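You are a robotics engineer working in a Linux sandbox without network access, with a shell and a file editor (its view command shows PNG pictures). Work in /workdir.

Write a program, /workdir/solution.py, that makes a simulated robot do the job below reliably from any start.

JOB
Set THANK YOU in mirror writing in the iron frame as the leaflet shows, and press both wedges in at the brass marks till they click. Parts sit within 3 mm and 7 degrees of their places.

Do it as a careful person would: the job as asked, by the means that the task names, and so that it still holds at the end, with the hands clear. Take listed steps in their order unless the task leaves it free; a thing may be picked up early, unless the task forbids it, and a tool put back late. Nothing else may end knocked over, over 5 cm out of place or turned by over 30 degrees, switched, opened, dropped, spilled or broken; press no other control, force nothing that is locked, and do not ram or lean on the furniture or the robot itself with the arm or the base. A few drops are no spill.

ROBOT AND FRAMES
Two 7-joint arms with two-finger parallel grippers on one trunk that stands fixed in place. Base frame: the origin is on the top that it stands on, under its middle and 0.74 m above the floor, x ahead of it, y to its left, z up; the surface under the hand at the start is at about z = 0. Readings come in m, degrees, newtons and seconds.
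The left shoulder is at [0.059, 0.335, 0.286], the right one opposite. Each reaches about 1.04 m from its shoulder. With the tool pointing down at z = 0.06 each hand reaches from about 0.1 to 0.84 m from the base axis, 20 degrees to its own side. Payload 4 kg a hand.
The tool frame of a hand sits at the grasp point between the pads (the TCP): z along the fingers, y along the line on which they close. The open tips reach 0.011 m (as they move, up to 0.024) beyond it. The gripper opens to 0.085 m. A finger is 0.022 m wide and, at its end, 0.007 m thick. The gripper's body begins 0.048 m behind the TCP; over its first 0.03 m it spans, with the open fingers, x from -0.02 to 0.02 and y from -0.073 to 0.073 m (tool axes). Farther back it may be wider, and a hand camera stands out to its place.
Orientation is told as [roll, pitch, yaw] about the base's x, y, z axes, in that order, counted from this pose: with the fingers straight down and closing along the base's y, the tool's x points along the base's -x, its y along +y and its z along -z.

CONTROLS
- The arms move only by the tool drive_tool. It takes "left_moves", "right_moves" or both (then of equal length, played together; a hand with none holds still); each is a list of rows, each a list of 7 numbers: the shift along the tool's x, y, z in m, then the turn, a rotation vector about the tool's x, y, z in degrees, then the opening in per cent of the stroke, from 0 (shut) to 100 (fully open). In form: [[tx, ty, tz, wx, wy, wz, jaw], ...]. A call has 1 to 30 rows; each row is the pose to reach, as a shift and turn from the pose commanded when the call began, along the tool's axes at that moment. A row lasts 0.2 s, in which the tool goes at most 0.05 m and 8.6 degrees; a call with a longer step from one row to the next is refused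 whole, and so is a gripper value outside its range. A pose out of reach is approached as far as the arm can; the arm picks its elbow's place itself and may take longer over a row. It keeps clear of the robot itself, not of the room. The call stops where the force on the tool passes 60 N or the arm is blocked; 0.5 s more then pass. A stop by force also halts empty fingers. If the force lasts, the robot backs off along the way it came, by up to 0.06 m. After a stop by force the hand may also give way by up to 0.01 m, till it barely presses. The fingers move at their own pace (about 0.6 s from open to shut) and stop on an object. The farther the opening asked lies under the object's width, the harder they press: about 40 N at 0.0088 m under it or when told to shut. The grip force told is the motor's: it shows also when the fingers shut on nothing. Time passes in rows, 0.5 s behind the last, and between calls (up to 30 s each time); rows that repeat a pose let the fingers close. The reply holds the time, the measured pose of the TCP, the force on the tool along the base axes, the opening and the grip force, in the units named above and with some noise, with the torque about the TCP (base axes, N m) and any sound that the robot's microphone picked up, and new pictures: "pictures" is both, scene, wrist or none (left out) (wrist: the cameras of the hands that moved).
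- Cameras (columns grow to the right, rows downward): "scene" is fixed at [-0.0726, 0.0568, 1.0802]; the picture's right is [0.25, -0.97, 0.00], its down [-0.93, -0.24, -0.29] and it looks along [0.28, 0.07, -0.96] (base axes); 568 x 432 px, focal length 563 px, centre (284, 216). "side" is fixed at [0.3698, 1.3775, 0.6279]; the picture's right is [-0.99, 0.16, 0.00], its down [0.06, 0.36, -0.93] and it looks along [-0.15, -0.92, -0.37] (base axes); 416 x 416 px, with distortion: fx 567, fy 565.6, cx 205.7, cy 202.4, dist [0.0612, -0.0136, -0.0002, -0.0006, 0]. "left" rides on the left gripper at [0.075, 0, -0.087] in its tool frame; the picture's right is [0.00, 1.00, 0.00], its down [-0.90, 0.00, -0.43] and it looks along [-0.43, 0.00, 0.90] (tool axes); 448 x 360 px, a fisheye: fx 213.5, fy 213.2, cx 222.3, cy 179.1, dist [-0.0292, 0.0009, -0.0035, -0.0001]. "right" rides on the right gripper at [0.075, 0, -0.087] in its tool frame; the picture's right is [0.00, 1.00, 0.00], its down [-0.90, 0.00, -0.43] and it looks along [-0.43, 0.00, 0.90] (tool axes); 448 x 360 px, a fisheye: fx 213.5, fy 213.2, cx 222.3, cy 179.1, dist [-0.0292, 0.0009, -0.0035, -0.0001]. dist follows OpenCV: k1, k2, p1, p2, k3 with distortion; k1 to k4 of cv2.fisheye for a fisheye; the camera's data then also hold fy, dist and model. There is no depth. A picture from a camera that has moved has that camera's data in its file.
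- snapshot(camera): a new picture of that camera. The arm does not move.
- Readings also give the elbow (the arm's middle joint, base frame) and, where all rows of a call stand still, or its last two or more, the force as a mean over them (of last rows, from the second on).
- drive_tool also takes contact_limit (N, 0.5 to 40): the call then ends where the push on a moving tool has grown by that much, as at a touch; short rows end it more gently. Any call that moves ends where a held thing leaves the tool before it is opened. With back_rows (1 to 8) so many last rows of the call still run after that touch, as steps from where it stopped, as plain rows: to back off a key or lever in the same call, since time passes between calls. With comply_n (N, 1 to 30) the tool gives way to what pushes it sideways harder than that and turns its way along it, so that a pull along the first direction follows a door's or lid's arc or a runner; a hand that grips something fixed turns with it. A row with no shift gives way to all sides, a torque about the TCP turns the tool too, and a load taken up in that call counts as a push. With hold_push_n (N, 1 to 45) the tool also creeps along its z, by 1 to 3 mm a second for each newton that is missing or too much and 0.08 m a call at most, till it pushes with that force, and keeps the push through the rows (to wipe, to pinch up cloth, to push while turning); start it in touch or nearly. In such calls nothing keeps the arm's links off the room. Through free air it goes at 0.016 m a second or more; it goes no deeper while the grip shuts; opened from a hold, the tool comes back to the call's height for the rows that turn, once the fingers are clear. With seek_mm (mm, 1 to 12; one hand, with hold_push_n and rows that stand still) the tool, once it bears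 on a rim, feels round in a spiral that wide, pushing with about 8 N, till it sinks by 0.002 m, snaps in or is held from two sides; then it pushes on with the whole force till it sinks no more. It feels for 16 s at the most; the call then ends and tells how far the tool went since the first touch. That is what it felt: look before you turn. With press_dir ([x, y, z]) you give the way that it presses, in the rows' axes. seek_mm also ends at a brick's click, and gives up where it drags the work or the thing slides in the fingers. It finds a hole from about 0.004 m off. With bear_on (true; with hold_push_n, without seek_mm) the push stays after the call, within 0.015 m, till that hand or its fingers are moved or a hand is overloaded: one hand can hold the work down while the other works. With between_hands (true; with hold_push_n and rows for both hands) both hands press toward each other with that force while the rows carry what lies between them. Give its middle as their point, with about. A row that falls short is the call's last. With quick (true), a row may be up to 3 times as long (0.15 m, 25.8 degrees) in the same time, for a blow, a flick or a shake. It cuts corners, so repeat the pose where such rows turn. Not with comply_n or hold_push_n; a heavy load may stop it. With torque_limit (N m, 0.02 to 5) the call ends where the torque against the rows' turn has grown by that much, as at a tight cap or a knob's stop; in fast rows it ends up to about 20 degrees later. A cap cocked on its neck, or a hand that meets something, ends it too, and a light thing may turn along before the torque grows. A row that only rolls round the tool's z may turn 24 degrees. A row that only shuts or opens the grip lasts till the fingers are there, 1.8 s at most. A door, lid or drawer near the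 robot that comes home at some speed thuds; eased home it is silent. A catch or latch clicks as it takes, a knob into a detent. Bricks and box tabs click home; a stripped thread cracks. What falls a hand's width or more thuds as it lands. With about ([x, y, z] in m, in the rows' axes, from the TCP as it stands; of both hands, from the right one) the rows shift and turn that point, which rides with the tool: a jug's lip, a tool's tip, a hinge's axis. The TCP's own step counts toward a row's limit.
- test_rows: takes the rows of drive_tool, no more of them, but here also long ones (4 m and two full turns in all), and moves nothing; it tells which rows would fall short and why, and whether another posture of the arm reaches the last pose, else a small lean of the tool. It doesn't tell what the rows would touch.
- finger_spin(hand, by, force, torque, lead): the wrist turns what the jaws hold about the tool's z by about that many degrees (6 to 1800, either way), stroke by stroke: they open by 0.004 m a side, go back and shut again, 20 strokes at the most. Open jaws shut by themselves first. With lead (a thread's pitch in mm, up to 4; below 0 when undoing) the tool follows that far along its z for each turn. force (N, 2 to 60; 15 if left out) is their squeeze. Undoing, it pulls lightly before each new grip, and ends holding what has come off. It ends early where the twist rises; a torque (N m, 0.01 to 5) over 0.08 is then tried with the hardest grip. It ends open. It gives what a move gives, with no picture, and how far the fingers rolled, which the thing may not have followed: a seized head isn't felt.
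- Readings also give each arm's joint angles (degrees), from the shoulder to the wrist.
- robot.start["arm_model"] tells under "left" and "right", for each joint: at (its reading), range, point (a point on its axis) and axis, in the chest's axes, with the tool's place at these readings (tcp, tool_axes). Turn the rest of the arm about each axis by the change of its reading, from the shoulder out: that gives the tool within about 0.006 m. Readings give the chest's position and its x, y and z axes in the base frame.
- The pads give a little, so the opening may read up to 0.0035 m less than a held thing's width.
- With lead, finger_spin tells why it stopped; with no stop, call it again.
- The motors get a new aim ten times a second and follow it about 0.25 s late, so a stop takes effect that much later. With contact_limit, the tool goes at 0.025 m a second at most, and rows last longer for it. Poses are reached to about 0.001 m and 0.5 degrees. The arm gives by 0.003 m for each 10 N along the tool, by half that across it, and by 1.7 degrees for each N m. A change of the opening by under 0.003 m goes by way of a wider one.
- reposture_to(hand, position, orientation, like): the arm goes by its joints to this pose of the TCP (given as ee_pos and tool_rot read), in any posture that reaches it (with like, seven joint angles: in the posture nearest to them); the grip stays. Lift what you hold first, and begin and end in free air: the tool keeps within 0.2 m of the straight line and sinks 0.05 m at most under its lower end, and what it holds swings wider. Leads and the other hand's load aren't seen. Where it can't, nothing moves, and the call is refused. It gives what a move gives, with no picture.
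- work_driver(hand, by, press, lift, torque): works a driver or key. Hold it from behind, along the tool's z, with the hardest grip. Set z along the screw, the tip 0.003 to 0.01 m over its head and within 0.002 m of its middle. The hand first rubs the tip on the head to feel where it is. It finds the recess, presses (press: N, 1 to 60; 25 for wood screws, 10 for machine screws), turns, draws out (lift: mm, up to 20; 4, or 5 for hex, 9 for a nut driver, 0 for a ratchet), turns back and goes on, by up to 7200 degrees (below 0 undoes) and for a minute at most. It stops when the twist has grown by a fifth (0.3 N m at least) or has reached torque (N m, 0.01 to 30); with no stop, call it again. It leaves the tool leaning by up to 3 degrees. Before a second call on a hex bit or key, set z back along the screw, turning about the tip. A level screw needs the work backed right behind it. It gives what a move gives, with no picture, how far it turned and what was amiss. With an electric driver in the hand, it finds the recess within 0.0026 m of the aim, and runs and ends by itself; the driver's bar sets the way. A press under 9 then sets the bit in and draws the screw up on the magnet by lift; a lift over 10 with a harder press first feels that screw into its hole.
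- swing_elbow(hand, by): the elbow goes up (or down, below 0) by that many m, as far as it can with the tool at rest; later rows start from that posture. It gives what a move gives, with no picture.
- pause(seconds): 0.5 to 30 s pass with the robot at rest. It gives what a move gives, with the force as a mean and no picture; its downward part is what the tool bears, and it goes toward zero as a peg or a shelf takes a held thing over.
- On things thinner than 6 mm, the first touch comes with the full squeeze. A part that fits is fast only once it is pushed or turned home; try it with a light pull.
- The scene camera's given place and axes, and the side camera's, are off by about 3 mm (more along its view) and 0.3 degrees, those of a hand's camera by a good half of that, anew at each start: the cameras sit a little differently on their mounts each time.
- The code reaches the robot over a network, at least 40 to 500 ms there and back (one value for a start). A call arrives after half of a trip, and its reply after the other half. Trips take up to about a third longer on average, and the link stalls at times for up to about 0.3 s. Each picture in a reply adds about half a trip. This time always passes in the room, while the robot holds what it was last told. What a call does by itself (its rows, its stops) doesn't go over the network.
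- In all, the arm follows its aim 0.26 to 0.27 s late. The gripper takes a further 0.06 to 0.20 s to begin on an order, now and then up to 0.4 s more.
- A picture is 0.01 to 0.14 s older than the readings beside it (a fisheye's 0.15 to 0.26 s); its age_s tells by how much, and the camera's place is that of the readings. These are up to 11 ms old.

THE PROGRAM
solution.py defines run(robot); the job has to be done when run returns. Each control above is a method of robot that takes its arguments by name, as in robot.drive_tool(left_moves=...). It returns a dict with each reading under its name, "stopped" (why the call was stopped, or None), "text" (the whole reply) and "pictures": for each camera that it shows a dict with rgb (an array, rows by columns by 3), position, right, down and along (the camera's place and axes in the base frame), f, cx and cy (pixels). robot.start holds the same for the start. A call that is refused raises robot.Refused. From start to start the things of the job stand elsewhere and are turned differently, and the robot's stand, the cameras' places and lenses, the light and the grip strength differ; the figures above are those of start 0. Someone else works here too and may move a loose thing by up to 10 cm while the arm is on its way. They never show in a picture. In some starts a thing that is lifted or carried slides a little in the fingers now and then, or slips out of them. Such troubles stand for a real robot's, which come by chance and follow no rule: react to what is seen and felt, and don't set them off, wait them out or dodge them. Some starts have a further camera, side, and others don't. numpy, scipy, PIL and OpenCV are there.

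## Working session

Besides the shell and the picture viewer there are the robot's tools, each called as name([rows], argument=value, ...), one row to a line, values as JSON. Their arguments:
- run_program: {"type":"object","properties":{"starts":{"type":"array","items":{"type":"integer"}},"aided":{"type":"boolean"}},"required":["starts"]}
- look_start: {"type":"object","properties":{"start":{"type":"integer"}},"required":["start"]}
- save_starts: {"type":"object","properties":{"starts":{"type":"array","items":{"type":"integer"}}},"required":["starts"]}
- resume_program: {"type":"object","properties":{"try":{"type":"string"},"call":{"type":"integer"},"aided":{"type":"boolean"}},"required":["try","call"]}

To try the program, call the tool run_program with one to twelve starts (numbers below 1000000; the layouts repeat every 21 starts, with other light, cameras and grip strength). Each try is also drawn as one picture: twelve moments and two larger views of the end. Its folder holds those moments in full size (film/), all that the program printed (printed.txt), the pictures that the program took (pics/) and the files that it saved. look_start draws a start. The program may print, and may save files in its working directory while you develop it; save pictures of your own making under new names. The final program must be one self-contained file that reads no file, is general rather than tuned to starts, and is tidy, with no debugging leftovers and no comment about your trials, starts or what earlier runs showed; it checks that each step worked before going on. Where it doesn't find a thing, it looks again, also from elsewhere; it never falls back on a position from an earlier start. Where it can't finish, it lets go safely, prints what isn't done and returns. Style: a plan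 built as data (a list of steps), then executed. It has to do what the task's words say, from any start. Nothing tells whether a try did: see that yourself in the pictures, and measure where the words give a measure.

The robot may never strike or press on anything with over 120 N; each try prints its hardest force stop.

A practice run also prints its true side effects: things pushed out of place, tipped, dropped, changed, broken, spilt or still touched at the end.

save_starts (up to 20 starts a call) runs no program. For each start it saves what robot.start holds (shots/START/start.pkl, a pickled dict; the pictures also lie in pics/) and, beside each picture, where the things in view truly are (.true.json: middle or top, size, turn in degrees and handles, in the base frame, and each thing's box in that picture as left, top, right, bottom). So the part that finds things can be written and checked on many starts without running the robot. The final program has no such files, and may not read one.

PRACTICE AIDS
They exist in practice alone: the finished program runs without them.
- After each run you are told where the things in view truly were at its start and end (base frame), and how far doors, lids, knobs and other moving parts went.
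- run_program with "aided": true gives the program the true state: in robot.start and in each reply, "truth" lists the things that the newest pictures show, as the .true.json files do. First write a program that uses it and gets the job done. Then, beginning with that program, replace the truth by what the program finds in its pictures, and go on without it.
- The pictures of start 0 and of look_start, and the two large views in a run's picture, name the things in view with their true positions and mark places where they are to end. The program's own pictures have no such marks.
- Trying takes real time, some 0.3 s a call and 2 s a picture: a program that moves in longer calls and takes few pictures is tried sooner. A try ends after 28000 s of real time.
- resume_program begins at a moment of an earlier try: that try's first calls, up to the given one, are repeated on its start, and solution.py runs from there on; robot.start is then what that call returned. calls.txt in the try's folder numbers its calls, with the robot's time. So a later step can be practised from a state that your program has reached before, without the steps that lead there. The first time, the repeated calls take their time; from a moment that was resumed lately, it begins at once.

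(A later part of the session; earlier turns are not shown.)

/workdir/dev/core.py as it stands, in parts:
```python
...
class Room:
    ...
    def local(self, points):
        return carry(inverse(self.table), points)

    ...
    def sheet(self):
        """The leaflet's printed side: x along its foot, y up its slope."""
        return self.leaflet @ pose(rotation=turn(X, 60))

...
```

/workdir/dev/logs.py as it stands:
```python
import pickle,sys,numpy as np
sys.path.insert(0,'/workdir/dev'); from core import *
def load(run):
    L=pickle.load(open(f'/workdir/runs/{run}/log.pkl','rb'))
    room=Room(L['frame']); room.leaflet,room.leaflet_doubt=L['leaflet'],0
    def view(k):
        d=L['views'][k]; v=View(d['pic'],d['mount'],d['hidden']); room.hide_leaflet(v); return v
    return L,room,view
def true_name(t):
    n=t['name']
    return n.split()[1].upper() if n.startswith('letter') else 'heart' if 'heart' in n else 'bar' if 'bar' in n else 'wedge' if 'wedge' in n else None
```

```bash
cd /workdir && cat src/g_grips.py; cat src/d_room.py; cat dev/trace_.py; ls runs/012_start35/pics/*.png | tail -22 | xargs -n1 basename | tr '\n' ' '
```

```text
# ---------------------------------------------------------------- choosing grips

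PAD = np.array([11, 37]) * MM  # half the width of a finger's pad, and its length
REST_TURNS = [np.eye(3), turn(X, 90), turn(X, -90), turn(Y, 90), turn(Y, -90), turn(X, 180)]


@dataclass
class Hold:
    """A way to take a part and where to put it."""
    arm: Arm
    tool: np.ndarray  # the tool's pose in the part's axes
    width: float
    gap: float  # between each open finger and the part
    goal: np.ndarray = None
    skew: float = 0.0  # where room is short, the hand comes rolled by this angle and the part settles between the pads

    def coming_to(self, part):
        return skewed(part.pose @ self.tool, self.width, self.skew)


def grip_pose(width, closing, approach, point):
    """The tool's pose when its fingertips end at this point."""
    return pose(point - tip(width) * approach, np.column_stack([np.cross(closing, approach), closing, approach]))


def skewed(tools, width, angle):
    """Tool poses rolled about the line between the fingertips."""
    return tools @ pose(tip(width) * Z, turn(X, angle)) @ pose(-tip(width) * Z)


def all_grips(part):
    """For each axis that the fingers can close along: width, tool poses in the part's axes, and how firm each is."""
    half, down = part.shape.half, -part.pose[2, :3]
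    for axis in np.flatnonzero((half < 20 * MM) & (np.abs(down) < 0.66)):
        closing, first, second = np.roll(np.eye(3), -axis, axis=0)
        across = np.linspace(-0.97, 0.97, 31)
        face = (across[:, None, None] * first + across[:, None] * second).reshape(-1, 3) * half
        cell = 4 * np.prod(np.delete(half, axis)) / len(face)
        tools, firmness = [], []
        for approach in (turn(closing, angle) @ first for angle in range(0, 360, 15)):
            if approach @ down < 0.45:
                continue
            side, depth = np.cross(closing, approach), (np.abs(approach) * (half < 20 * MM)) @ half
            anchors = np.outer(np.arange(-2, 3), 21 * MM * X if part.name == "bar" else 4 * MM * side)
            for reach, anchor in itertools.product(np.arange(-5.5 * MM - depth, depth + 2 * MM, 2.5 * MM), anchors):
                point = anchor + reach * approach
                behind = (point - face) @ approach
                held = face[(behind > 0) & (behind < PAD[1]) & (np.abs((face - point) @ side) < PAD[0])]
                if len(held) * cell > 35 * MM ** 2:
                    firm = min(len(held) * cell / (220 * MM ** 2), 1) - 15 * np.linalg.norm(held.mean(0))
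                    tools += [grip_pose(2 * half[axis], way * closing, approach, point) for way in (1, -1)]
                    firmness += [firm - 0.25 * (axis == 2)] * 2
        yield 2 * half[axis], np.array(tools), np.array(firmness)


def lifted(tools, height):
    """Tool poses drawn up by a height, in the direction that keeps the fingers astride the part."""
    tools = np.array(tools)
    tools[..., :3, 3] += height * unit(Z - tools[..., :3, 1] * tools[..., 2:3, 1])
    return tools


def hover_height(part_pose, shape):
    return max(55 * MM, np.abs(part_pose[2, :3]) @ shape.half + 35 * MM)


def leeway(hand, tools, width, gap, height, room, things):
    """How much space the hand has to come down to each tool pose, shut there and rise; below 0 where it cannot."""
    space = np.where(reachable(hand, tools) & reachable(hand, lifted(tools, height)), FAR, -1.0)
    shut, wide, rises = finger_boxes(width), hand_boxes(width + 2 * gap), np.linspace(0, height, 4)
    ground = room.ground()
    for rise, boxes, fixed in ((0, shut + wide, ground), *((rise, wide, things) for rise in rises),
                               *((rise, shut, room.upright()) for rise in rises)):
        left = space > 0
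        if left.any():
            least = clearance(lifted(tools[left], rise), boxes, fixed)
            space[left] = np.minimum(space[left], np.where(least < 0.9 * MM, -1, least + 3 * MM) if fixed is ground else least)
    return space


def flips_left(name, rotation):
    """How many quarter turns part a resting pose from upright."""
    if name == "bar":
        return (1, 2, 0)[np.abs(rotation[2]).argmax()]
    return round(1 - rotation[2, 2])


def slant(tools):
    """A cost for tool poses whose fingers do not point down."""
    return 0.5 * (1 + tools[:, 2, 2]) ** 2


def standing(shape, rest):
    """The pose of a shape that rests so at the origin."""
    return pose(np.abs(rest[2]) @ shape.half * Z, rest)


def workable(shape, rest, tools, width):
    """Which of these tool poses, in a part's axes, can come to it and leave it where it rests so on an empty table."""
    frame, table = standing(shape, rest), slab(np.eye(4), (-900, 900), (-900, 900), (-200, 0))
    tools = frame @ tools
    good = (np.abs(tools[:, 2, 1]) < 0.1) & (tools[:, 2, 2] < -0.45)
    for rise in (0, 25 * MM):
        good[good] = clearance(lifted(tools[good], rise), hand_boxes(width + 12 * MM), [table, (frame, shape.half)]) > 1.5 * MM
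    return good


def best_by_turn(tools, scores, good):
    """Among the good tool poses, the index of the best one for each way that the hand is turned."""
    order = np.flatnonzero(good)[np.argsort(-scores[good])]
    return order[np.unique(tools[order, :3, :3].round(2).reshape(-1, 9) + 0.0, axis=0, return_index=True)[1]]


def setting_grips(name, depth):
    """The two tool poses, in its own axes, in which an upright part is held to be set."""
    half = SHAPES[name].half
    offset, lean = {"block": (3.5 * MM, 0), "bar": (40 * MM, 6), "wedge": (0, 0)}[kind_of(name)]
    return np.array([grip_pose(2 * half[1], way * Y, turn(Y, lean) @ -Z, (offset, 0, half[2] - depth)) for way in (1, -1)])


def next_grips(name, rest):
    """What may come next for a part that rests so: each a width and tool poses that all have to be free."""
    part, choices = Part(name, standing(SHAPES[name], rest)), []
    better = [other for other in REST_TURNS if flips_left(name, other) < flips_left(name, rest)]
    if not better:
        return [(2 * part.shape.half[1], pose(rotation=rest.T) @ setting_grips(name, 10 * MM))]
    for (width, tools, firmness), end in itertools.product(all_grips(part), better):
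        good = workable(part.shape, rest, tools, width) & workable(part.shape, end, tools, width)
        scores = firmness - slant(part.pose @ tools) - slant(pose(rotation=end) @ tools)
        choices += [(scores[k], width, tools[[k]]) for k in best_by_turn(tools, scores, good)]
    return [choice[1:] for choice in sorted(choices, key=lambda choice: -choice[0])[:6]]


# ---------------------------------------------------------------- the room

# The iron frame's own axes: x to the right as seen from the brass marks, y away from them, z up from the table.
BOARD_TOP, FLOOR, RIM, TYPE_TOP = 9 * MM, 14 * MM, 25 * MM, 37 * MM
OUTER = np.array([67.4, 54.2]) * MM
INNER = OUTER - 12 * MM
MARKS = (-27.7 * MM, 27.7 * MM)
BOARD = ((-290, 290), (-105, 145))
FAR = 0.03  # gaps wider than this are not told apart


def slab(frame, *extent):
    """A box, as pose and half sizes, from its extent in mm along a frame's axes."""
    low, high = np.transpose(extent) * MM
    return frame @ pose((low + high) / 2), np.abs(high - low) / 2


def column(place, radius, height):
    """Boxes that together make an eight-sided column; sizes in mm."""
    return [slab(pose((*place, 0), turn(Z, angle)), (-radius, radius), (-0.42 * radius, 0.42 * radius), (0, height))
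            for angle in (0, 45, 90, 135)]


def box_corners(frame, half):
    return carry(frame, np.array(list(itertools.product((-1, 1), repeat=3))) * half)


def clearance(poses, moving, fixed):
    """For each pose, the least gap between the boxes that move with it and the fixed boxes."""
    poses = np.reshape(poses, (-1, 1, 4, 4))
    frames = (poses @ np.array([frame for frame, _ in moving])).reshape(-1, 4, 4)
    halves = np.tile([half for _, half in moving], (len(poses), 1))
    fixed_frames, fixed_halves = map(np.array, zip(*fixed))
    offsets = np.einsum("nmi,mij->nmj", frames[:, None, :3, 3] - fixed_frames[:, :3, 3], fixed_frames[:, :3, :3])
    rough = np.linalg.norm(np.maximum(np.abs(offsets) - fixed_halves, 0), axis=-1)
    a, b = np.nonzero(rough < np.linalg.norm(halves, axis=-1)[:, None] + FAR)
    own = frames[a, :3, :3].transpose(0, 2, 1) @ fixed_frames[b, :3, :3]
    crossed = np.cross(own[:, :, None], np.eye(3)).reshape(-1, 9, 3)
    axes = unit(np.concatenate([np.broadcast_to(np.eye(3), own.shape), own, crossed], axis=1))
    parted = (np.abs(axes @ offsets[a, b, :, None]) - np.abs(axes) @ fixed_halves[b, :, None]
              - np.abs(axes @ own.transpose(0, 2, 1)) @ halves[a, :, None])[..., 0]
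    parted[(axes ** 2).sum(-1) < 0.5] = -1
    least = np.full(len(poses), FAR)
    np.minimum.at(least, a // len(moving), parted.max(1, initial=-1))
    return least


def plane(frame, xs, ys, z=0.0):
    """A grid of points in a frame, row by row."""
    x, y = np.meshgrid(xs, ys)
    return carry(frame, np.dstack([x, y, np.full(x.shape, z)]))


class Room:
    """The iron frame and what stands round it. The table's axes are the frame's as it was first found."""

    def __init__(self, frame):
        self.table = self.frame = frame
        self.leaflet, self.leaflet_doubt = frame @ pose((0, 0.165, 0)), 100

    def at(self, x, y, z):
        return carry(self.table, np.array([x, y, z]))

    def local(self, points):
        return carry(inverse(self.table), points)

    def in_frame(self, point):
        return carry(inverse(self.frame), point)

    @property
    def sheet(self):
        """The leaflet's printed side: x along its foot, y up its slope."""
        return self.leaflet @ pose(rotation=turn(X, 60))

    def holders(self):
        return [slab(self.table, (way * 17, way * 43), (104, 126), (9, 18)) for way in (-1, 1)]

    def marks(self):
        return [slab(self.frame, (x / MM - 12, x / MM + 12), (-52, -43), (24, 25)) for x in MARKS]

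    def iron(self):
        (x, y), (u, v), top = OUTER / MM, INNER / MM, RIM / MM
        return [slab(self.frame, *extent) for extent in (
            ((-x, -u), (-y, y), (0, top)), ((u, x), (-y, y), (0, top)),
            ((-x, x), (-y, -v), (0, top)), ((-x, x), (v, y), (0, top)), ((-x, x), (-y, y), (0, FLOOR / MM)))]

    def ground(self):
        return [slab(self.table, (-900, 900), (-900, 900), (-200, 0)), slab(self.table, *BOARD, (-100, BOARD_TOP / MM))]

    def upright(self):
        """Leaflet, walls and the robot's own post and feet."""
        wide, base = 213 + self.leaflet_doubt, np.eye(4)
        return [slab(self.sheet, (-wide, wide), (0, 310), (-50, 1)), slab(self.leaflet, (-wide, wide), (60, 200), (0, 100)),
                slab(self.table, (-900, 900), (400, 600), (0, 900)), slab(self.table, (580, 800), (-900, 900), (0, 900)),
                slab(base, (0, 90), (-35, 35), (65, 110)), slab(base, (-150, 30), (-35, 35), (0, 900)),
                *column((0, 0), 55, 110), *(side for shoulder in SHOULDERS.values() for side in column(shoulder[:2], 48, 350))]

    def fittings(self):
        return self.iron() + self.holders() + self.upright()

    def scenery(self, point):
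        """The fixtures that can hide a thing at this point or be taken for a part of it."""
        near = np.clip(self.local(point)[:2, None] / MM + (-45, 45), *np.transpose(BOARD)[..., None])
        grey = self.iron()[:4] + ([slab(self.table, *near, (0, BOARD_TOP / MM))] if np.ptp(near, axis=1).all() else [])
        return [(box(2 * half, "any", coloured), frame)
                for coloured, boxes in ((False, grey), (True, self.holders() + self.marks())) for frame, half in boxes]

    def hide_leaflet(self, view):
        for left, low in itertools.product(range(-210, 210, 60), range(20, 300, 70)):
            view.blank(view.valid, box_corners(*slab(self.sheet, (left, left + 61), (low, low + 71), (0, 0))))

    def level(self, point):
        """Height of what a thing at this point would stand on."""
        if (np.abs(self.in_frame(point)[:2]) < INNER).all():
            return FLOOR
        x, y, _ = self.local(point) / MM
        return BOARD_TOP if BOARD[0][0] < x < BOARD[0][1] and BOARD[1][0] < y < BOARD[1][1] else 0.0

    def perches(self, point):
        """Heights at which a thing at this point may also lie, on the rim or on the type."""
        return [RIM + 1.5 * MM, TYPE_TOP] if (np.abs(self.in_frame(point)[:2]) < OUTER + 5 * MM).all() else []

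    def locate_leaflet(self, views):
        """Finds the easel by the eight drawings on the leaflet; tells whether they were seen."""
        cell = 4
        drawing = np.array([(-181, 229), (-105, 216), (-119, 159), (-195, 173)])
        drawings = [(drawing + (100.3 * column, -132 * row), 0.45) for row in (0, 1) for column in range(4 - 2 * row)]
        drawings += [(drawing, 1.0), (drawing + (200.6, -120), 0.85), (rectangle(91, 73, 151.5, 68.5), 0.85)]
        pattern = np.zeros((240, 416), np.float32)
        for outline, darkness in drawings:
            cv2.fillConvexPoly(pattern, (outline + (208, -10)).round().astype(np.int32), -darkness)
        pattern = cv2.resize(pattern, None, fx=1 / cell, fy=1 / cell, interpolation=cv2.INTER_AREA)
        pattern -= smooth(pattern, 6)
        xs, ys = (np.arange(-368, 368, cell) + cell / 2) * MM, (np.arange(10, 250, cell) + cell / 2) * MM

        def match(away, yaw):
            foot = self.table @ pose((0, away * MM, 0), turn(Z, yaw))
            grid, total, count = plane(foot @ pose(rotation=turn(X, 60)), xs, ys), 0.0, 0.3
            for view in views:
                light, seen = view.sample(view.channels[..., 2], grid)
                light, seen = np.log(light + 8), seen.astype(np.float32)
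                total, count = total + (light - smooth(light * seen, 6) / (smooth(seen, 6) + 1e-6)) * seen, count + seen
            scores = cv2.matchTemplate(total / count, pattern, cv2.TM_CCOEFF_NORMED)[0]
            return scores.max(), away, yaw, foot @ pose(((scores.argmax() * cell - 160) * MM, 0, 0))

        best = max((match(away, yaw) for away in range(140, 230, 8) for yaw in range(-9, 10, 3)), key=lambda m: m[0])
        for step in (4, 2, 1):
            best = max((match(best[1] + i * step, best[2] + j * step / 3) for i in (-1, 0, 1) for j in (-1, 0, 1)),
                       key=lambda m: m[0])
        if best[0] > 0.45:
            self.leaflet, self.leaflet_doubt = best[3], 0
        return best[0] > 0.45


def frame_guesses(view):
    """Where a picture shows a dark oblong with two brass marks on one rim, the likeliest first."""
    cell = 3 * MM
    xs, ys = np.arange(0.0, 0.8, cell), np.arange(-0.6, 0.6, cell)
    channels, seen = view.sample(cv2.blur(view.channels, (2, 2), anchor=(0, 0)), plane(np.eye(4), xs, ys, RIM))
    light = np.log(channels[..., 2] + 8)
    brass = np.clip(np.minimum(channels[..., 0], 8 * channels[..., 1]) / (channels[..., 2] + 15), 0, 0.6) * seen
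    plain = np.exp(-(channels[..., 0] / (0.3 * channels[..., 2] + 4)) ** 2) * seen
    steps = np.arange(-36, 37) * cell
    best, best_yaw = np.zeros(light.shape), np.zeros(light.shape)
    for yaw in range(0, 360, 4):
        x, y, _ = np.moveaxis(plane(pose(rotation=turn(Z, -yaw)), steps, steps), -1, 0)
        beyond = np.maximum(np.abs(x) - OUTER[0], np.abs(y) - OUTER[1])
        mark = (np.abs(np.abs(x) - MARKS[1]) < 12 * MM) & (np.abs(y + 47 * MM) < 4 * MM)

        def mean(image, where):
            return cv2.filter2D(image, -1, (where / where.sum()).astype(np.float32))

        edge = mean(light, (beyond > 2 * MM) & (beyond < 12 * MM)) - mean(light, (beyond < 0) & (beyond > -10 * MM) & ~mark)
        marked = np.minimum(mean(brass, mark & (x < 0)), mean(brass, mark & (x > 0))) - 2 * mean(brass, beyond < 0)
        score = np.clip(edge, 0, 0.4) * np.maximum(marked, 0) * mean(plain, beyond < -14 * MM) ** 4
        best, best_yaw = np.maximum(best, score), np.where(score > best, yaw, best_yaw)
    peaks = np.argwhere((best == ndimage.maximum_filter(best, 25)) & (best > 0.006))
    return [(best[i, j], pose((xs[j], ys[i], 0), turn(Z, best_yaw[i, j])))
            for i, j in sorted(peaks, key=lambda peak: -best[tuple(peak)])]


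def rim_rays(view, frame, reach):
    """Rays, in the camera's axes, to the rim's outer edges where they stand against the board."""
    eye, rays = carry(inverse(frame), view.eye), []
    step = 0.25 * MM
    across = np.arange(-reach, reach, step)
    for axis, way in itertools.product((0, 1), (1, -1)):
        if way * eye[axis] > OUTER[axis] - 2 * MM:
            continue
        along = np.arange(4 * MM - OUTER[1 - axis], OUTER[1 - axis] - 3 * MM, MM)
        grid = np.full((len(along), len(across), 3), RIM)
        grid[..., axis], grid[..., 1 - axis] = way * (OUTER[axis] + across), along[:, None]
        channels, seen = view.sample(view.channels, carry(frame, grid))
        rise = ndimage.gaussian_filter(np.log(channels[..., 2] + 8), (1.2, 2.5), order=(0, 1))
        plain = (np.abs(channels[..., 0]) < 0.25 * channels[..., 2] + 3).all(1) & seen.all(1)
        for row in range(1, len(along), 3):
            k = rise[row, 1:-1].argmax() + 1
            before, peak, after = rise[row, k - 1:k + 2]
            if plain[row] and peak > 0.008 and before < peak > after:
                point = grid[row, k].copy()
                point[axis] += way * step * (before - after) / (2 * (before - 2 * peak + after))
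                rays.append([*carry(inverse(view.frame) @ frame, point), axis, way])
    return np.reshape(rays, (-1, 5))


def fit_rim(views, frame, play=1.0):
    """The frame's pose and the camera's seat on its mount (within its play), from the rim's edges;
    also the share of edge that fits."""
    def unpack(values):
        return frame @ nudge([*values[:2], 0, 0, 0, values[2]]), nudge(values[3:])

    def misses(values, found):
        placed, mount = unpack(values)
        result = []
        for view, rays in zip(views, found):
            camera = inverse(placed) @ view.frame @ mount
            ways = rays[:, :3] @ camera[:3, :3].T
            points = camera[:3, 3] + ways * (RIM - camera[2, 3]) / ways[:, 2:]
            axes = rays[:, 3].astype(int)
            result.append((points[np.arange(len(rays)), axes] * rays[:, 4] - OUTER[axes]) / MM)
        return np.concatenate(result)

    def costs(values, found, scale):
        miss = misses(values, found)
        softened = np.sign(miss) * scale * np.sqrt(np.log1p((miss / scale) ** 2))
        return np.concatenate([softened, 0.1 * values[:3], values[3:] * (0.4, 0.4, 0.25, 5, 5, 5) / play])

    values = np.zeros(9)
    for reach in (6, 4, 2.5):
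        placed, mount = unpack(values)
        found = [rim_rays(view.reseated(mount), placed, reach * MM) for view in views]
        values = least_squares(costs, values, ftol=1e-4, args=(found, reach / 8)).x
    return *unpack(values), np.sum(np.abs(misses(values, found)) < 0.6) / (150 * len(views))
"""dev wrapper: logs every call, keeps all views and the shop's state for offline study"""
import sys,time,pickle,functools,traceback,types; sys.path.insert(0,'/workdir/dev')
import numpy as np
import core as C
from core import *
out=None; RD={}; VIEWS=[]; JOB=[]; T0=time.time(); STATES=[]
def P(*a): print(f"{RD.get('time_s',0):6.1f}",*a,file=out,flush=True)
def loc(p): return np.round(JOB[0].shop.room.local(np.asarray(p))*1e3,1).tolist() if JOB and JOB[0].shop.room else np.round(p,3).tolist()
def fmt(x):
    if isinstance(x,Part): return f"<{x.name} {loc(x.place)} yaw{heading((inverse(JOB[0].shop.room.frame)@x.pose)[:,0]):.1f} t{x.tilt:.0f}{'' if x.flat else ' lean'} m{x.misfit:.2f} l{x.lead:.2f}>"
    if isinstance(x,Hold): return f"<{x.arm.hand} w{x.width*1e3:.0f} g{x.gap*1e3:.0f} a{np.round(x.tool[:3,2],2).tolist()} p{np.round(x.tool[:3,3]*1e3).tolist()} ->{fmt(x.goal)}>"
    if isinstance(x,np.ndarray) and x.shape==(4,4): return f"{loc(x[:3,3])}"
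    if isinstance(x,np.ndarray) and x.shape==(3,): return f"{loc(x)}"
    if isinstance(x,Step): return str(x)
    if isinstance(x,Arm): return x.hand
    if isinstance(x,View): return f"v{x.number}"
    if isinstance(x,(list,tuple)): return '['+' '.join(map(fmt,x))+']' if len(x)<20 else '[..]'
    if isinstance(x,float): return f'{x:.4g}'
    return str(x)[:60] if not isinstance(x,np.ndarray) else '[arr]'
def wrap_(cls,name,show=None,before=False):
    f=getattr(cls,name)
    @functools.wraps(f)
    def g(self,*a,**k):
        t=time.time()
        if before: P('>',name,*map(fmt,a if show is None else [a[i] for i in show if i<len(a)]))
        r=f(self,*a,**k)
        if not before or r is not None: P(' ',name,*([] if before else map(fmt,a if show is None else [a[i] for i in show if i<len(a)])),'=',fmt(r),f'({time.time()-t:.1f}s)')
        return r
    setattr(cls,name,g)
class Bot:
    def __init__(s,r): s.r=r; s.start=r.start; s.Refused=r.Refused; s.n=0; s.quiet=False
    def __getattr__(s,name):
        def call(**k):
            L=getattr(s.r,name)(**k); s.n+=1; RD.update(L)
            if L.get('time_s',0)>CFG.get('cap',1600): raise Guard('time')
            if name not in('snapshot','pause'):
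                h=k.get('hand') or ('left' if 'left_moves' in k else 'right')
                ex={q:v for q,v in L.items() if q not in s.start and 'allow' not in q and 'mean' not in q and q not in('truth','pictures')}
                rows=k.get(h+'_moves',[]); st=L['stopped'] or ''
                st='TOUCH'+st[14:17] if 'as much as was asked' in st else st
                F=np.round(JOB[0].shop.room.frame[:3,:3].T@L[h+'_force'],1).tolist() if JOB and JOB[0].shop.room else ''
                P(f"    #{s.n} {name[:5]} {h[0]} n{len(rows)} c{k.get('contact_limit','')} {loc(L[h+'_ee_pos'])} w{L[h+'_width']*1e3:.1f} F{F}",st,ex or '')
            return L
        return call
_init=View.__init__
def init(self,picture,mount=np.eye(4),hidden=()):
    _init(self,picture,mount,hidden); self.number=len(VIEWS)
    VIEWS.append(dict(pic=picture,view=self,mount=mount,hidden=hidden,truth=RD.get('truth'),t=RD.get('time_s')))
View.__init__=init
_ji=Job.__init__
def ji(self,robot,plan): JOB[:]=[self]; _ji(self,robot,plan)
Job.__init__=ji
for n in ('inspect','search','search_type','take','put_down','park','survey'): wrap_(Shop,n,before=True)
wrap_(Shop,'setting_hold',[0]); wrap_(Shop,'turning_hold',[0]); wrap_(Shop,'let_go',[]); wrap_(Arm,'look',[])
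wrap_(Finder,'discover',[]); wrap_(Job,'carry_out',before=True); wrap_(Job,'recover',before=True); wrap_(Job,'misplaced'); wrap_(Job,'touch'); wrap_(Job,'sink',[]); wrap_(Job,'lag')
_read=Finder.read; _disc=Finder.discover; IN=[0]
def read(self,kind,place,yaw,views,known,thorough=False):
    t=time.time(); r=_read(self,kind,place,yaw,views,known,thorough)
    if not IN[0]: P('  read',kind,'thorough' if thorough else '',[v.number for v in views][-5:],fmt(r),f'({time.time()-t:.1f}s)')
    return r
def disc(self,*a):
    IN[0]=1
    try: return _disc(self,*a)
    finally: IN[0]=0
Finder.read=read; Finder.discover=disc
_cg=Shop.check_grip
def cg(self):
    g=self.arm.grip.copy(); r=_cg(self); h=self.arm.grip; STATES.append(('grip',len(VIEWS)-1,self.arm.load and self.arm.load.name,self.arm.pose,g,h))
    P('  grip',np.round((h-g)[:3,3]*1e3,1).tolist(),np.round(turn_vector(h[:3,:3]@g[:3,:3].T),1).tolist()); return r
Shop.check_grip=cg
_lk=Arm.look
def lk(self):
    v=_lk(self); VIEWS[v.number]['parts']=[(p.name,p.pose.copy()) for p in JOB[0].shop.parts]; return v
Arm.look=lk
_rf=Finder.refit; QUIET=[0]
def rf(self,part,view,known):
    r=_rf(self,part,view,known)
    if not QUIET[0]: P('  refit',f'v{view.number}',fmt(r))
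    return r
Finder.refit=rf
_lo=Job.locate
def lo(self,step,part,view):
    QUIET[0]=1; seen=[]; old=Finder.refit
    def spy(s,*a): r=old(s,*a); seen.append(r and round(r.misfit,2)); return r
    Finder.refit=spy
    try: r=_lo(self,step,part,view)
    finally: QUIET[0]=0; Finder.refit=old
    P('  locate',step.name,f'v{view.number}',self.offset(step,part.pose).round(1).tolist(),f'{turn_off(step.name,part.pose,self.place_of(step)):.1f}',seen,r,'frame',loc(self.shop.room.frame[:3,3])[:2]); return r
Job.locate=lo
class Guard(BaseException): pass
import os,json
CFG=json.load(open('/workdir/dev/cfg.json'))
_co=Job.carry_out
def co(self,step):
    s=self.shop; keep=[(p,p.views) for p in s.parts]; r=s.robot
    for p in s.parts: p.views=[]
    s.robot=None
    for a in s.arms: a.robot=None
    rd=dict(s.readings); s.readings.pop('pictures',None)
    pickle.dump(self,open(f'state_{len(self.done)}_{r.n}.pkl','wb'))
    s.readings.update(rd); s.robot=r
    for a in s.arms: a.robot=r
    for p,v in keep: p.views=v
    if len(self.done)>=CFG.get('until',99): raise Guard('until')
    return _co(self,step)
Job.carry_out=co
def run(robot):
    global out,T0
    out=open('dev.txt','w'); T0=time.time(); VIEWS.clear(); STATES.clear(); RD.clear(); JOB.clear(); count=[0]
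    def say(*a):
        P('!!',*a); print(f"{RD.get('time_s',0):.0f}",*a); count[0]+=1
        if count[0]>=CFG.get('troubles',10) and 'not done' not in str(a[0]): raise Guard('troubles')
    C.print=say; bot=Bot(robot)
    try:
        if robot.start['time_s']>1:
            job=pickle.load(open(CFG['state'],'rb')); JOB[:]=[job]; job.shop.robot=bot; bot.n=int(CFG['state'][:-4].split('_')[-1])
            for a in job.shop.arms: a.robot=bot
            job.shop.readings.update(robot.start); job.plan=build_plan()
            job.work(); job.end()
        else: C.run(bot)
    except BaseException: P(traceback.format_exc()); print(traceback.format_exc()[-300:])
    s=JOB[0].shop
    for d in VIEWS: del d['view']
    pickle.dump(dict(views=VIEWS,states=STATES,frame=s.room and s.room.table,leaflet=s.room and s.room.leaflet),open('log.pkl','wb'))
    print('real',round(time.time()-T0),'views',len(VIEWS))
411_right.png 414_right.png 418_right.png 421_right.png 425_right.png 428_right.png 432_right.png 435_right.png 438_right.png 443_left.png 453_left.png 456_left.png 459_left.png 463_left.png 466_left.png 469_left.png 480_left.png 483_left.png 486_left.png 489_left.png 492_left.png 495_left.png 
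```

```bash
cd /workdir && cat dev/data.py | head -50; cat dev/up.py
```

```text
import pickle,cv2,numpy as np
def load(run):
    out=[]
    for tag,h,L in pickle.load(open(f'/workdir/runs/{run}/log.pkl','rb')):
        for c,p in L['pictures'].items(): out.append(dict(tag=tag,cam=c,pic=p,L=L))
    return out
def sheet(ims,cols,s=1,out='/workdir/view/a.png',labels=None):
    ims=[np.ascontiguousarray(cv2.resize(i,None,fx=s,fy=s,interpolation=cv2.INTER_CUBIC if s>1 else cv2.INTER_AREA)) for i in ims]
    h=max(i.shape[0] for i in ims); w=max(i.shape[1] for i in ims); rows=(len(ims)+cols-1)//cols
    S=np.zeros((rows*h,cols*w,3),np.uint8)
    for k,i in enumerate(ims):
        if i.ndim==2: i=np.dstack([i]*3)
        if labels: cv2.putText(i,str(labels[k]),(2,12),0,.45,(255,255,0),1)
        S[k//cols*h:k//cols*h+i.shape[0],k%cols*w:k%cols*w+i.shape[1]]=i
    cv2.imwrite(out,S[...,::-1])
import sys,cv2
# up.py in out scale [x0 y0 x1 y1]
im=cv2.imread(sys.argv[1]); s=float(sys.argv[3])
if len(sys.argv)>4:
    x0,y0,x1,y1=map(int,sys.argv[4:8]); im=im[y0:y1,x0:x1]
cv2.imwrite(sys.argv[2],cv2.resize(im,None,fx=s,fy=s,interpolation=cv2.INTER_CUBIC))
```

```bash
cd /workdir && cat > /tmp/a.py <<'E'
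import sys; sys.path.insert(0,'/workdir/dev')
from logs import *; from data import sheet
L,room,view=load('012_start35')
ims=[L['views'][k]['pic']['rgb'] for k in (56,58,59,60,61,62)]
sheet(ims,3,1.3,labels=[56,58,59,60,61,62])
for k in (56,58,59,60,62,63,64,66,70,75):
    if k>=len(L['views']): break
    d=L['views'][k]
    for t in d['truth'] or []:
        if 'bar' in t['name'] or 'frame' in t['name']:
            c=t.get('middle') or t.get('top')
            print(k,d['t'],t['name'],(room.local(np.array(c))*1e3).round(1),{q:v for q,v in t.items() if q not in('name','box','middle','handles')})
E
python /tmp/a.py
```

```text
Traceback (most recent call last):
  File "/tmp/a.py", line 12, in <module>
    print(k,d['t'],t['name'],(room.local(np.array(c))*1e3).round(1),{q:v for q,v in t.items() if q not in('name','box','middle','handles')})
                              ~~~~~~~~~~^^^^^^^^^^^^^
  File "/workdir/dev/core.py", line 488, in local
    return carry(inverse(self.table), points)
  File "/workdir/dev/core.py", line 41, in carry
    return np.asarray(points) @ frame[:3, :3].T + frame[:3, 3]
           ~~~~~~~~~~~~~~~~~~~^~~~~~~~~~~~~~~~~
ValueError: matmul: Input operand 0 does not have enough dimensions (has 0, gufunc core with signature (n?,k),(k,m?)->(n?,m?) requires 1)
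```

View /workdir/view/a.png

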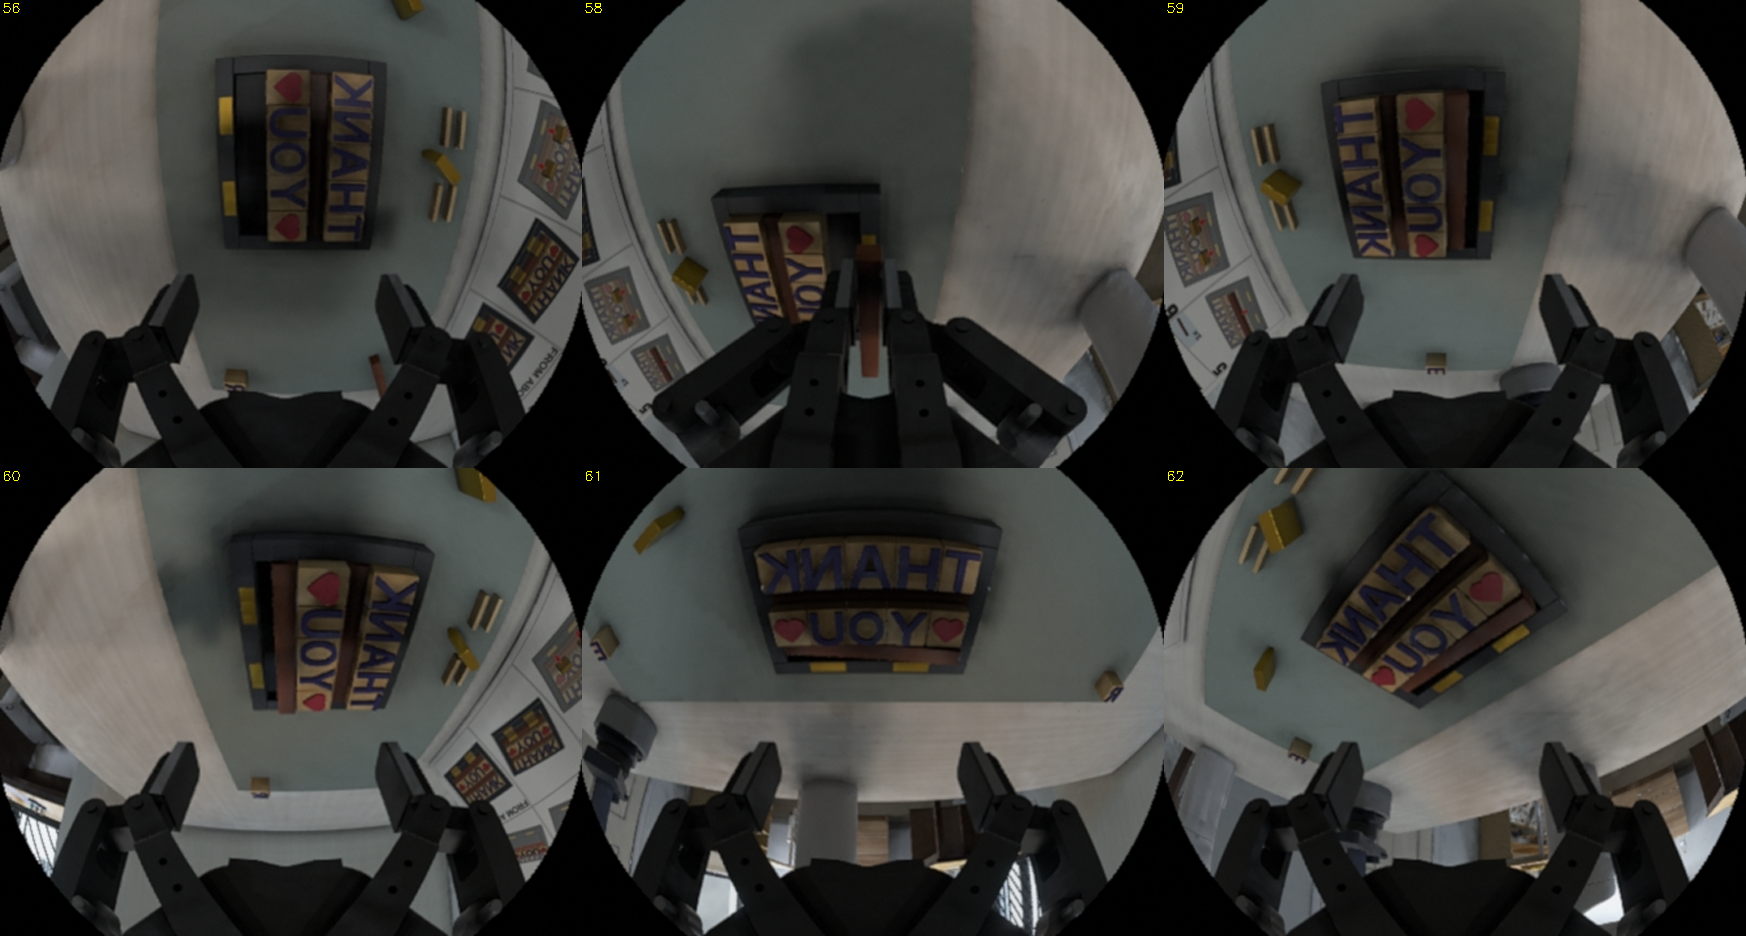

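```bash
cd /workdir && cat > /tmp/a.py <<'E'
import sys; sys.path.insert(0,'/workdir/dev')
from logs import *; from data import sheet
L,room,view=load('012_start35')
V=L['views']
ims=[V[59]['pic']['rgb'][40:220,100:290],V[60]['pic']['rgb'][30:210,160:350],V[61]['pic']['rgb'][10:190,130:320],V[62]['pic']['rgb'][10:190,120:310]]
sheet(ims,2,4,labels=[59,60,61,62])
print(V[59]['truth'][0])
for k in (56,57,58,59,60,62,63,64,66,70,75):
    if k>=len(V): break
    d=V[k]
    for t in d['truth'] or []:
        if 'bar' in t['name'] or 'frame' in t['name']:
            c=[v for q,v in t.items() if q in('centre','center','middle','top')][0]
            print(k,d['t'],t['name'][:20],(room.local(np.array(c))*1e3).round(1),{q:v for q,v in t.items() if q not in('name','box','middle','handles','centre','center','size')})
E
python /tmp/a.py
```

```text
{'name': 'letter t block', 'centre': [0.398, -0.146, 0.026], 'size': [0.02, 0.025, 0.023], 'yaw': -45.0, 'tilt': 0, 'foot_top_z': [0.014, 0.037]}
56 631.2 spacing bar [-0.8 10.8 21. ] {'yaw': 135.0, 'tilt': 0, 'foot_top_z': [0.014, 0.028]}
56 631.2 spacing bar [260.3 107.2  16. ] {'yaw': 156.0, 'tilt': 0, 'foot_top_z': [0.009, 0.023]}
56 631.2 iron type frame [-0.1  0.2 17. ] {'yaw': -45.0, 'tilt': 0, 'foot_top_z': [0.009, 0.025]}
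57 637.1 spacing bar [-0.8 10.8 21. ] {'yaw': 135.0, 'tilt': 0, 'foot_top_z': [0.014, 0.028]}
57 637.1 spacing bar [260.3 107.2  16. ] {'yaw': 156.0, 'tilt': 0, 'foot_top_z': [0.009, 0.023]}
58 654.0 spacing bar [-0.8 10.8 21. ] {'yaw': 135.0, 'tilt': 0, 'foot_top_z': [0.014, 0.028]}
58 654.0 spacing bar [ -1.7 -47.9  61. ] {'yaw': -45.0, 'tilt': 1, 'foot_top_z': [0.054, 0.068]}
58 654.0 iron type frame [-0.1  0.2 17. ] {'yaw': -45.0, 'tilt': 0, 'foot_top_z': [0.009, 0.025]}
59 678.6 spacing bar [-0.8 10.8 21. ] {'yaw': 135.0, 'tilt': 0, 'foot_top_z': [0.014, 0.028]}
59 678.6 spacing bar [ -0.2 -26.6  27. ] {'yaw': -45.0, 'tilt': 6, 'foot_top_z': [0.014, 0.039]}
59 678.6 iron type frame [-0.1  0.2 17. ] {'yaw': -45.0, 'tilt': 0, 'foot_top_z': [0.009, 0.025]}
60 686.8 spacing bar [-0.8 10.8 21. ] {'yaw': 135.0, 'tilt': 0, 'foot_top_z': [0.014, 0.028]}
60 686.8 spacing bar [ -0.2 -26.6  27. ] {'yaw': -45.0, 'tilt': 6, 'foot_top_z': [0.014, 0.039]}
60 686.8 iron type frame [-0.1  0.2 17. ] {'yaw': -45.0, 'tilt': 0, 'foot_top_z': [0.009, 0.025]}
62 706.2 spacing bar [-0.8 10.8 21. ] {'yaw': 135.0, 'tilt': 0, 'foot_top_z': [0.014, 0.028]}
62 706.2 spacing bar [ -0.2 -26.6  27. ] {'yaw': -45.0, 'tilt': 6, 'foot_top_z': [0.014, 0.039]}
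62 706.2 iron type frame [-0.1  0.2 17. ] {'yaw': -45.0, 'tilt': 0, 'foot_top_z': [0.009, 0.025]}
63 716.2 spacing bar [-0.8 10.8 21. ] {'yaw': 135.0, 'tilt': 0, 'foot_top_z': [0.014, 0.028]}
63 716.2 spacing bar [ -0.2 -26.6  27. ] {'yaw': -45.0, 'tilt': 6, 'foot_top_z': [0.014, 0.039]}
63 716.2 iron type frame [-0.1  0.2 17. ] {'yaw': -45.0, 'tilt': 0, 'foot_top_z': [0.009, 0.025]}
64 729.6 spacing bar [-0.8 10.8 21. ] {'yaw': 135.0, 'tilt': 0, 'foot_top_z': [0.014, 0.028]}
64 729.6 spacing bar [ -0.2 -26.6  27. ] {'yaw': -45.0, 'tilt': 6, 'foot_top_z': [0.014, 0.039]}
64 729.6 iron type frame [-0.1  0.2 17. ] {'yaw': -45.0, 'tilt': 0, 'foot_top_z': [0.009, 0.025]}
66 744.0 spacing bar [-0.8 10.8 21. ] {'yaw': 135.0, 'tilt': 0, 'foot_top_z': [0.014, 0.028]}
66 744.0 spacing bar [ -0.2 -26.6  27. ] {'yaw': -45.0, 'tilt': 6, 'foot_top_z': [0.014, 0.039]}
66 744.0 iron type frame [-0.1  0.2 17. ] {'yaw': -45.0, 'tilt': 0, 'foot_top_z': [0.009, 0.025]}
70 805.0 spacing bar [-0.8 10.8 21. ] {'yaw': 135.0, 'tilt': 0, 'foot_top_z': [0.014, 0.028]}
70 805.0 spacing bar [  1.2 -26.7  27. ] {'yaw': -45.0, 'tilt': 6, 'foot_top_z': [0.014, 0.039]}
70 805.0 iron type frame [-0.1  0.2 17. ] {'yaw': -45.0, 'tilt': 0, 'foot_top_z': [0.009, 0.025]}
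75 854.5 spacing bar [-0.8 10.8 21. ] {'yaw': 135.0, 'tilt': 0, 'foot_top_z': [0.014, 0.028]}
75 854.5 spacing bar [  1.2 -26.7  27. ] {'yaw': -45.0, 'tilt': 6, 'foot_top_z': [0.014, 0.039]}
75 854.5 iron type frame [-0.1  0.2 17. ] {'yaw': -45.0, 'tilt': 0, 'foot_top_z': [0.009, 0.025]}
```

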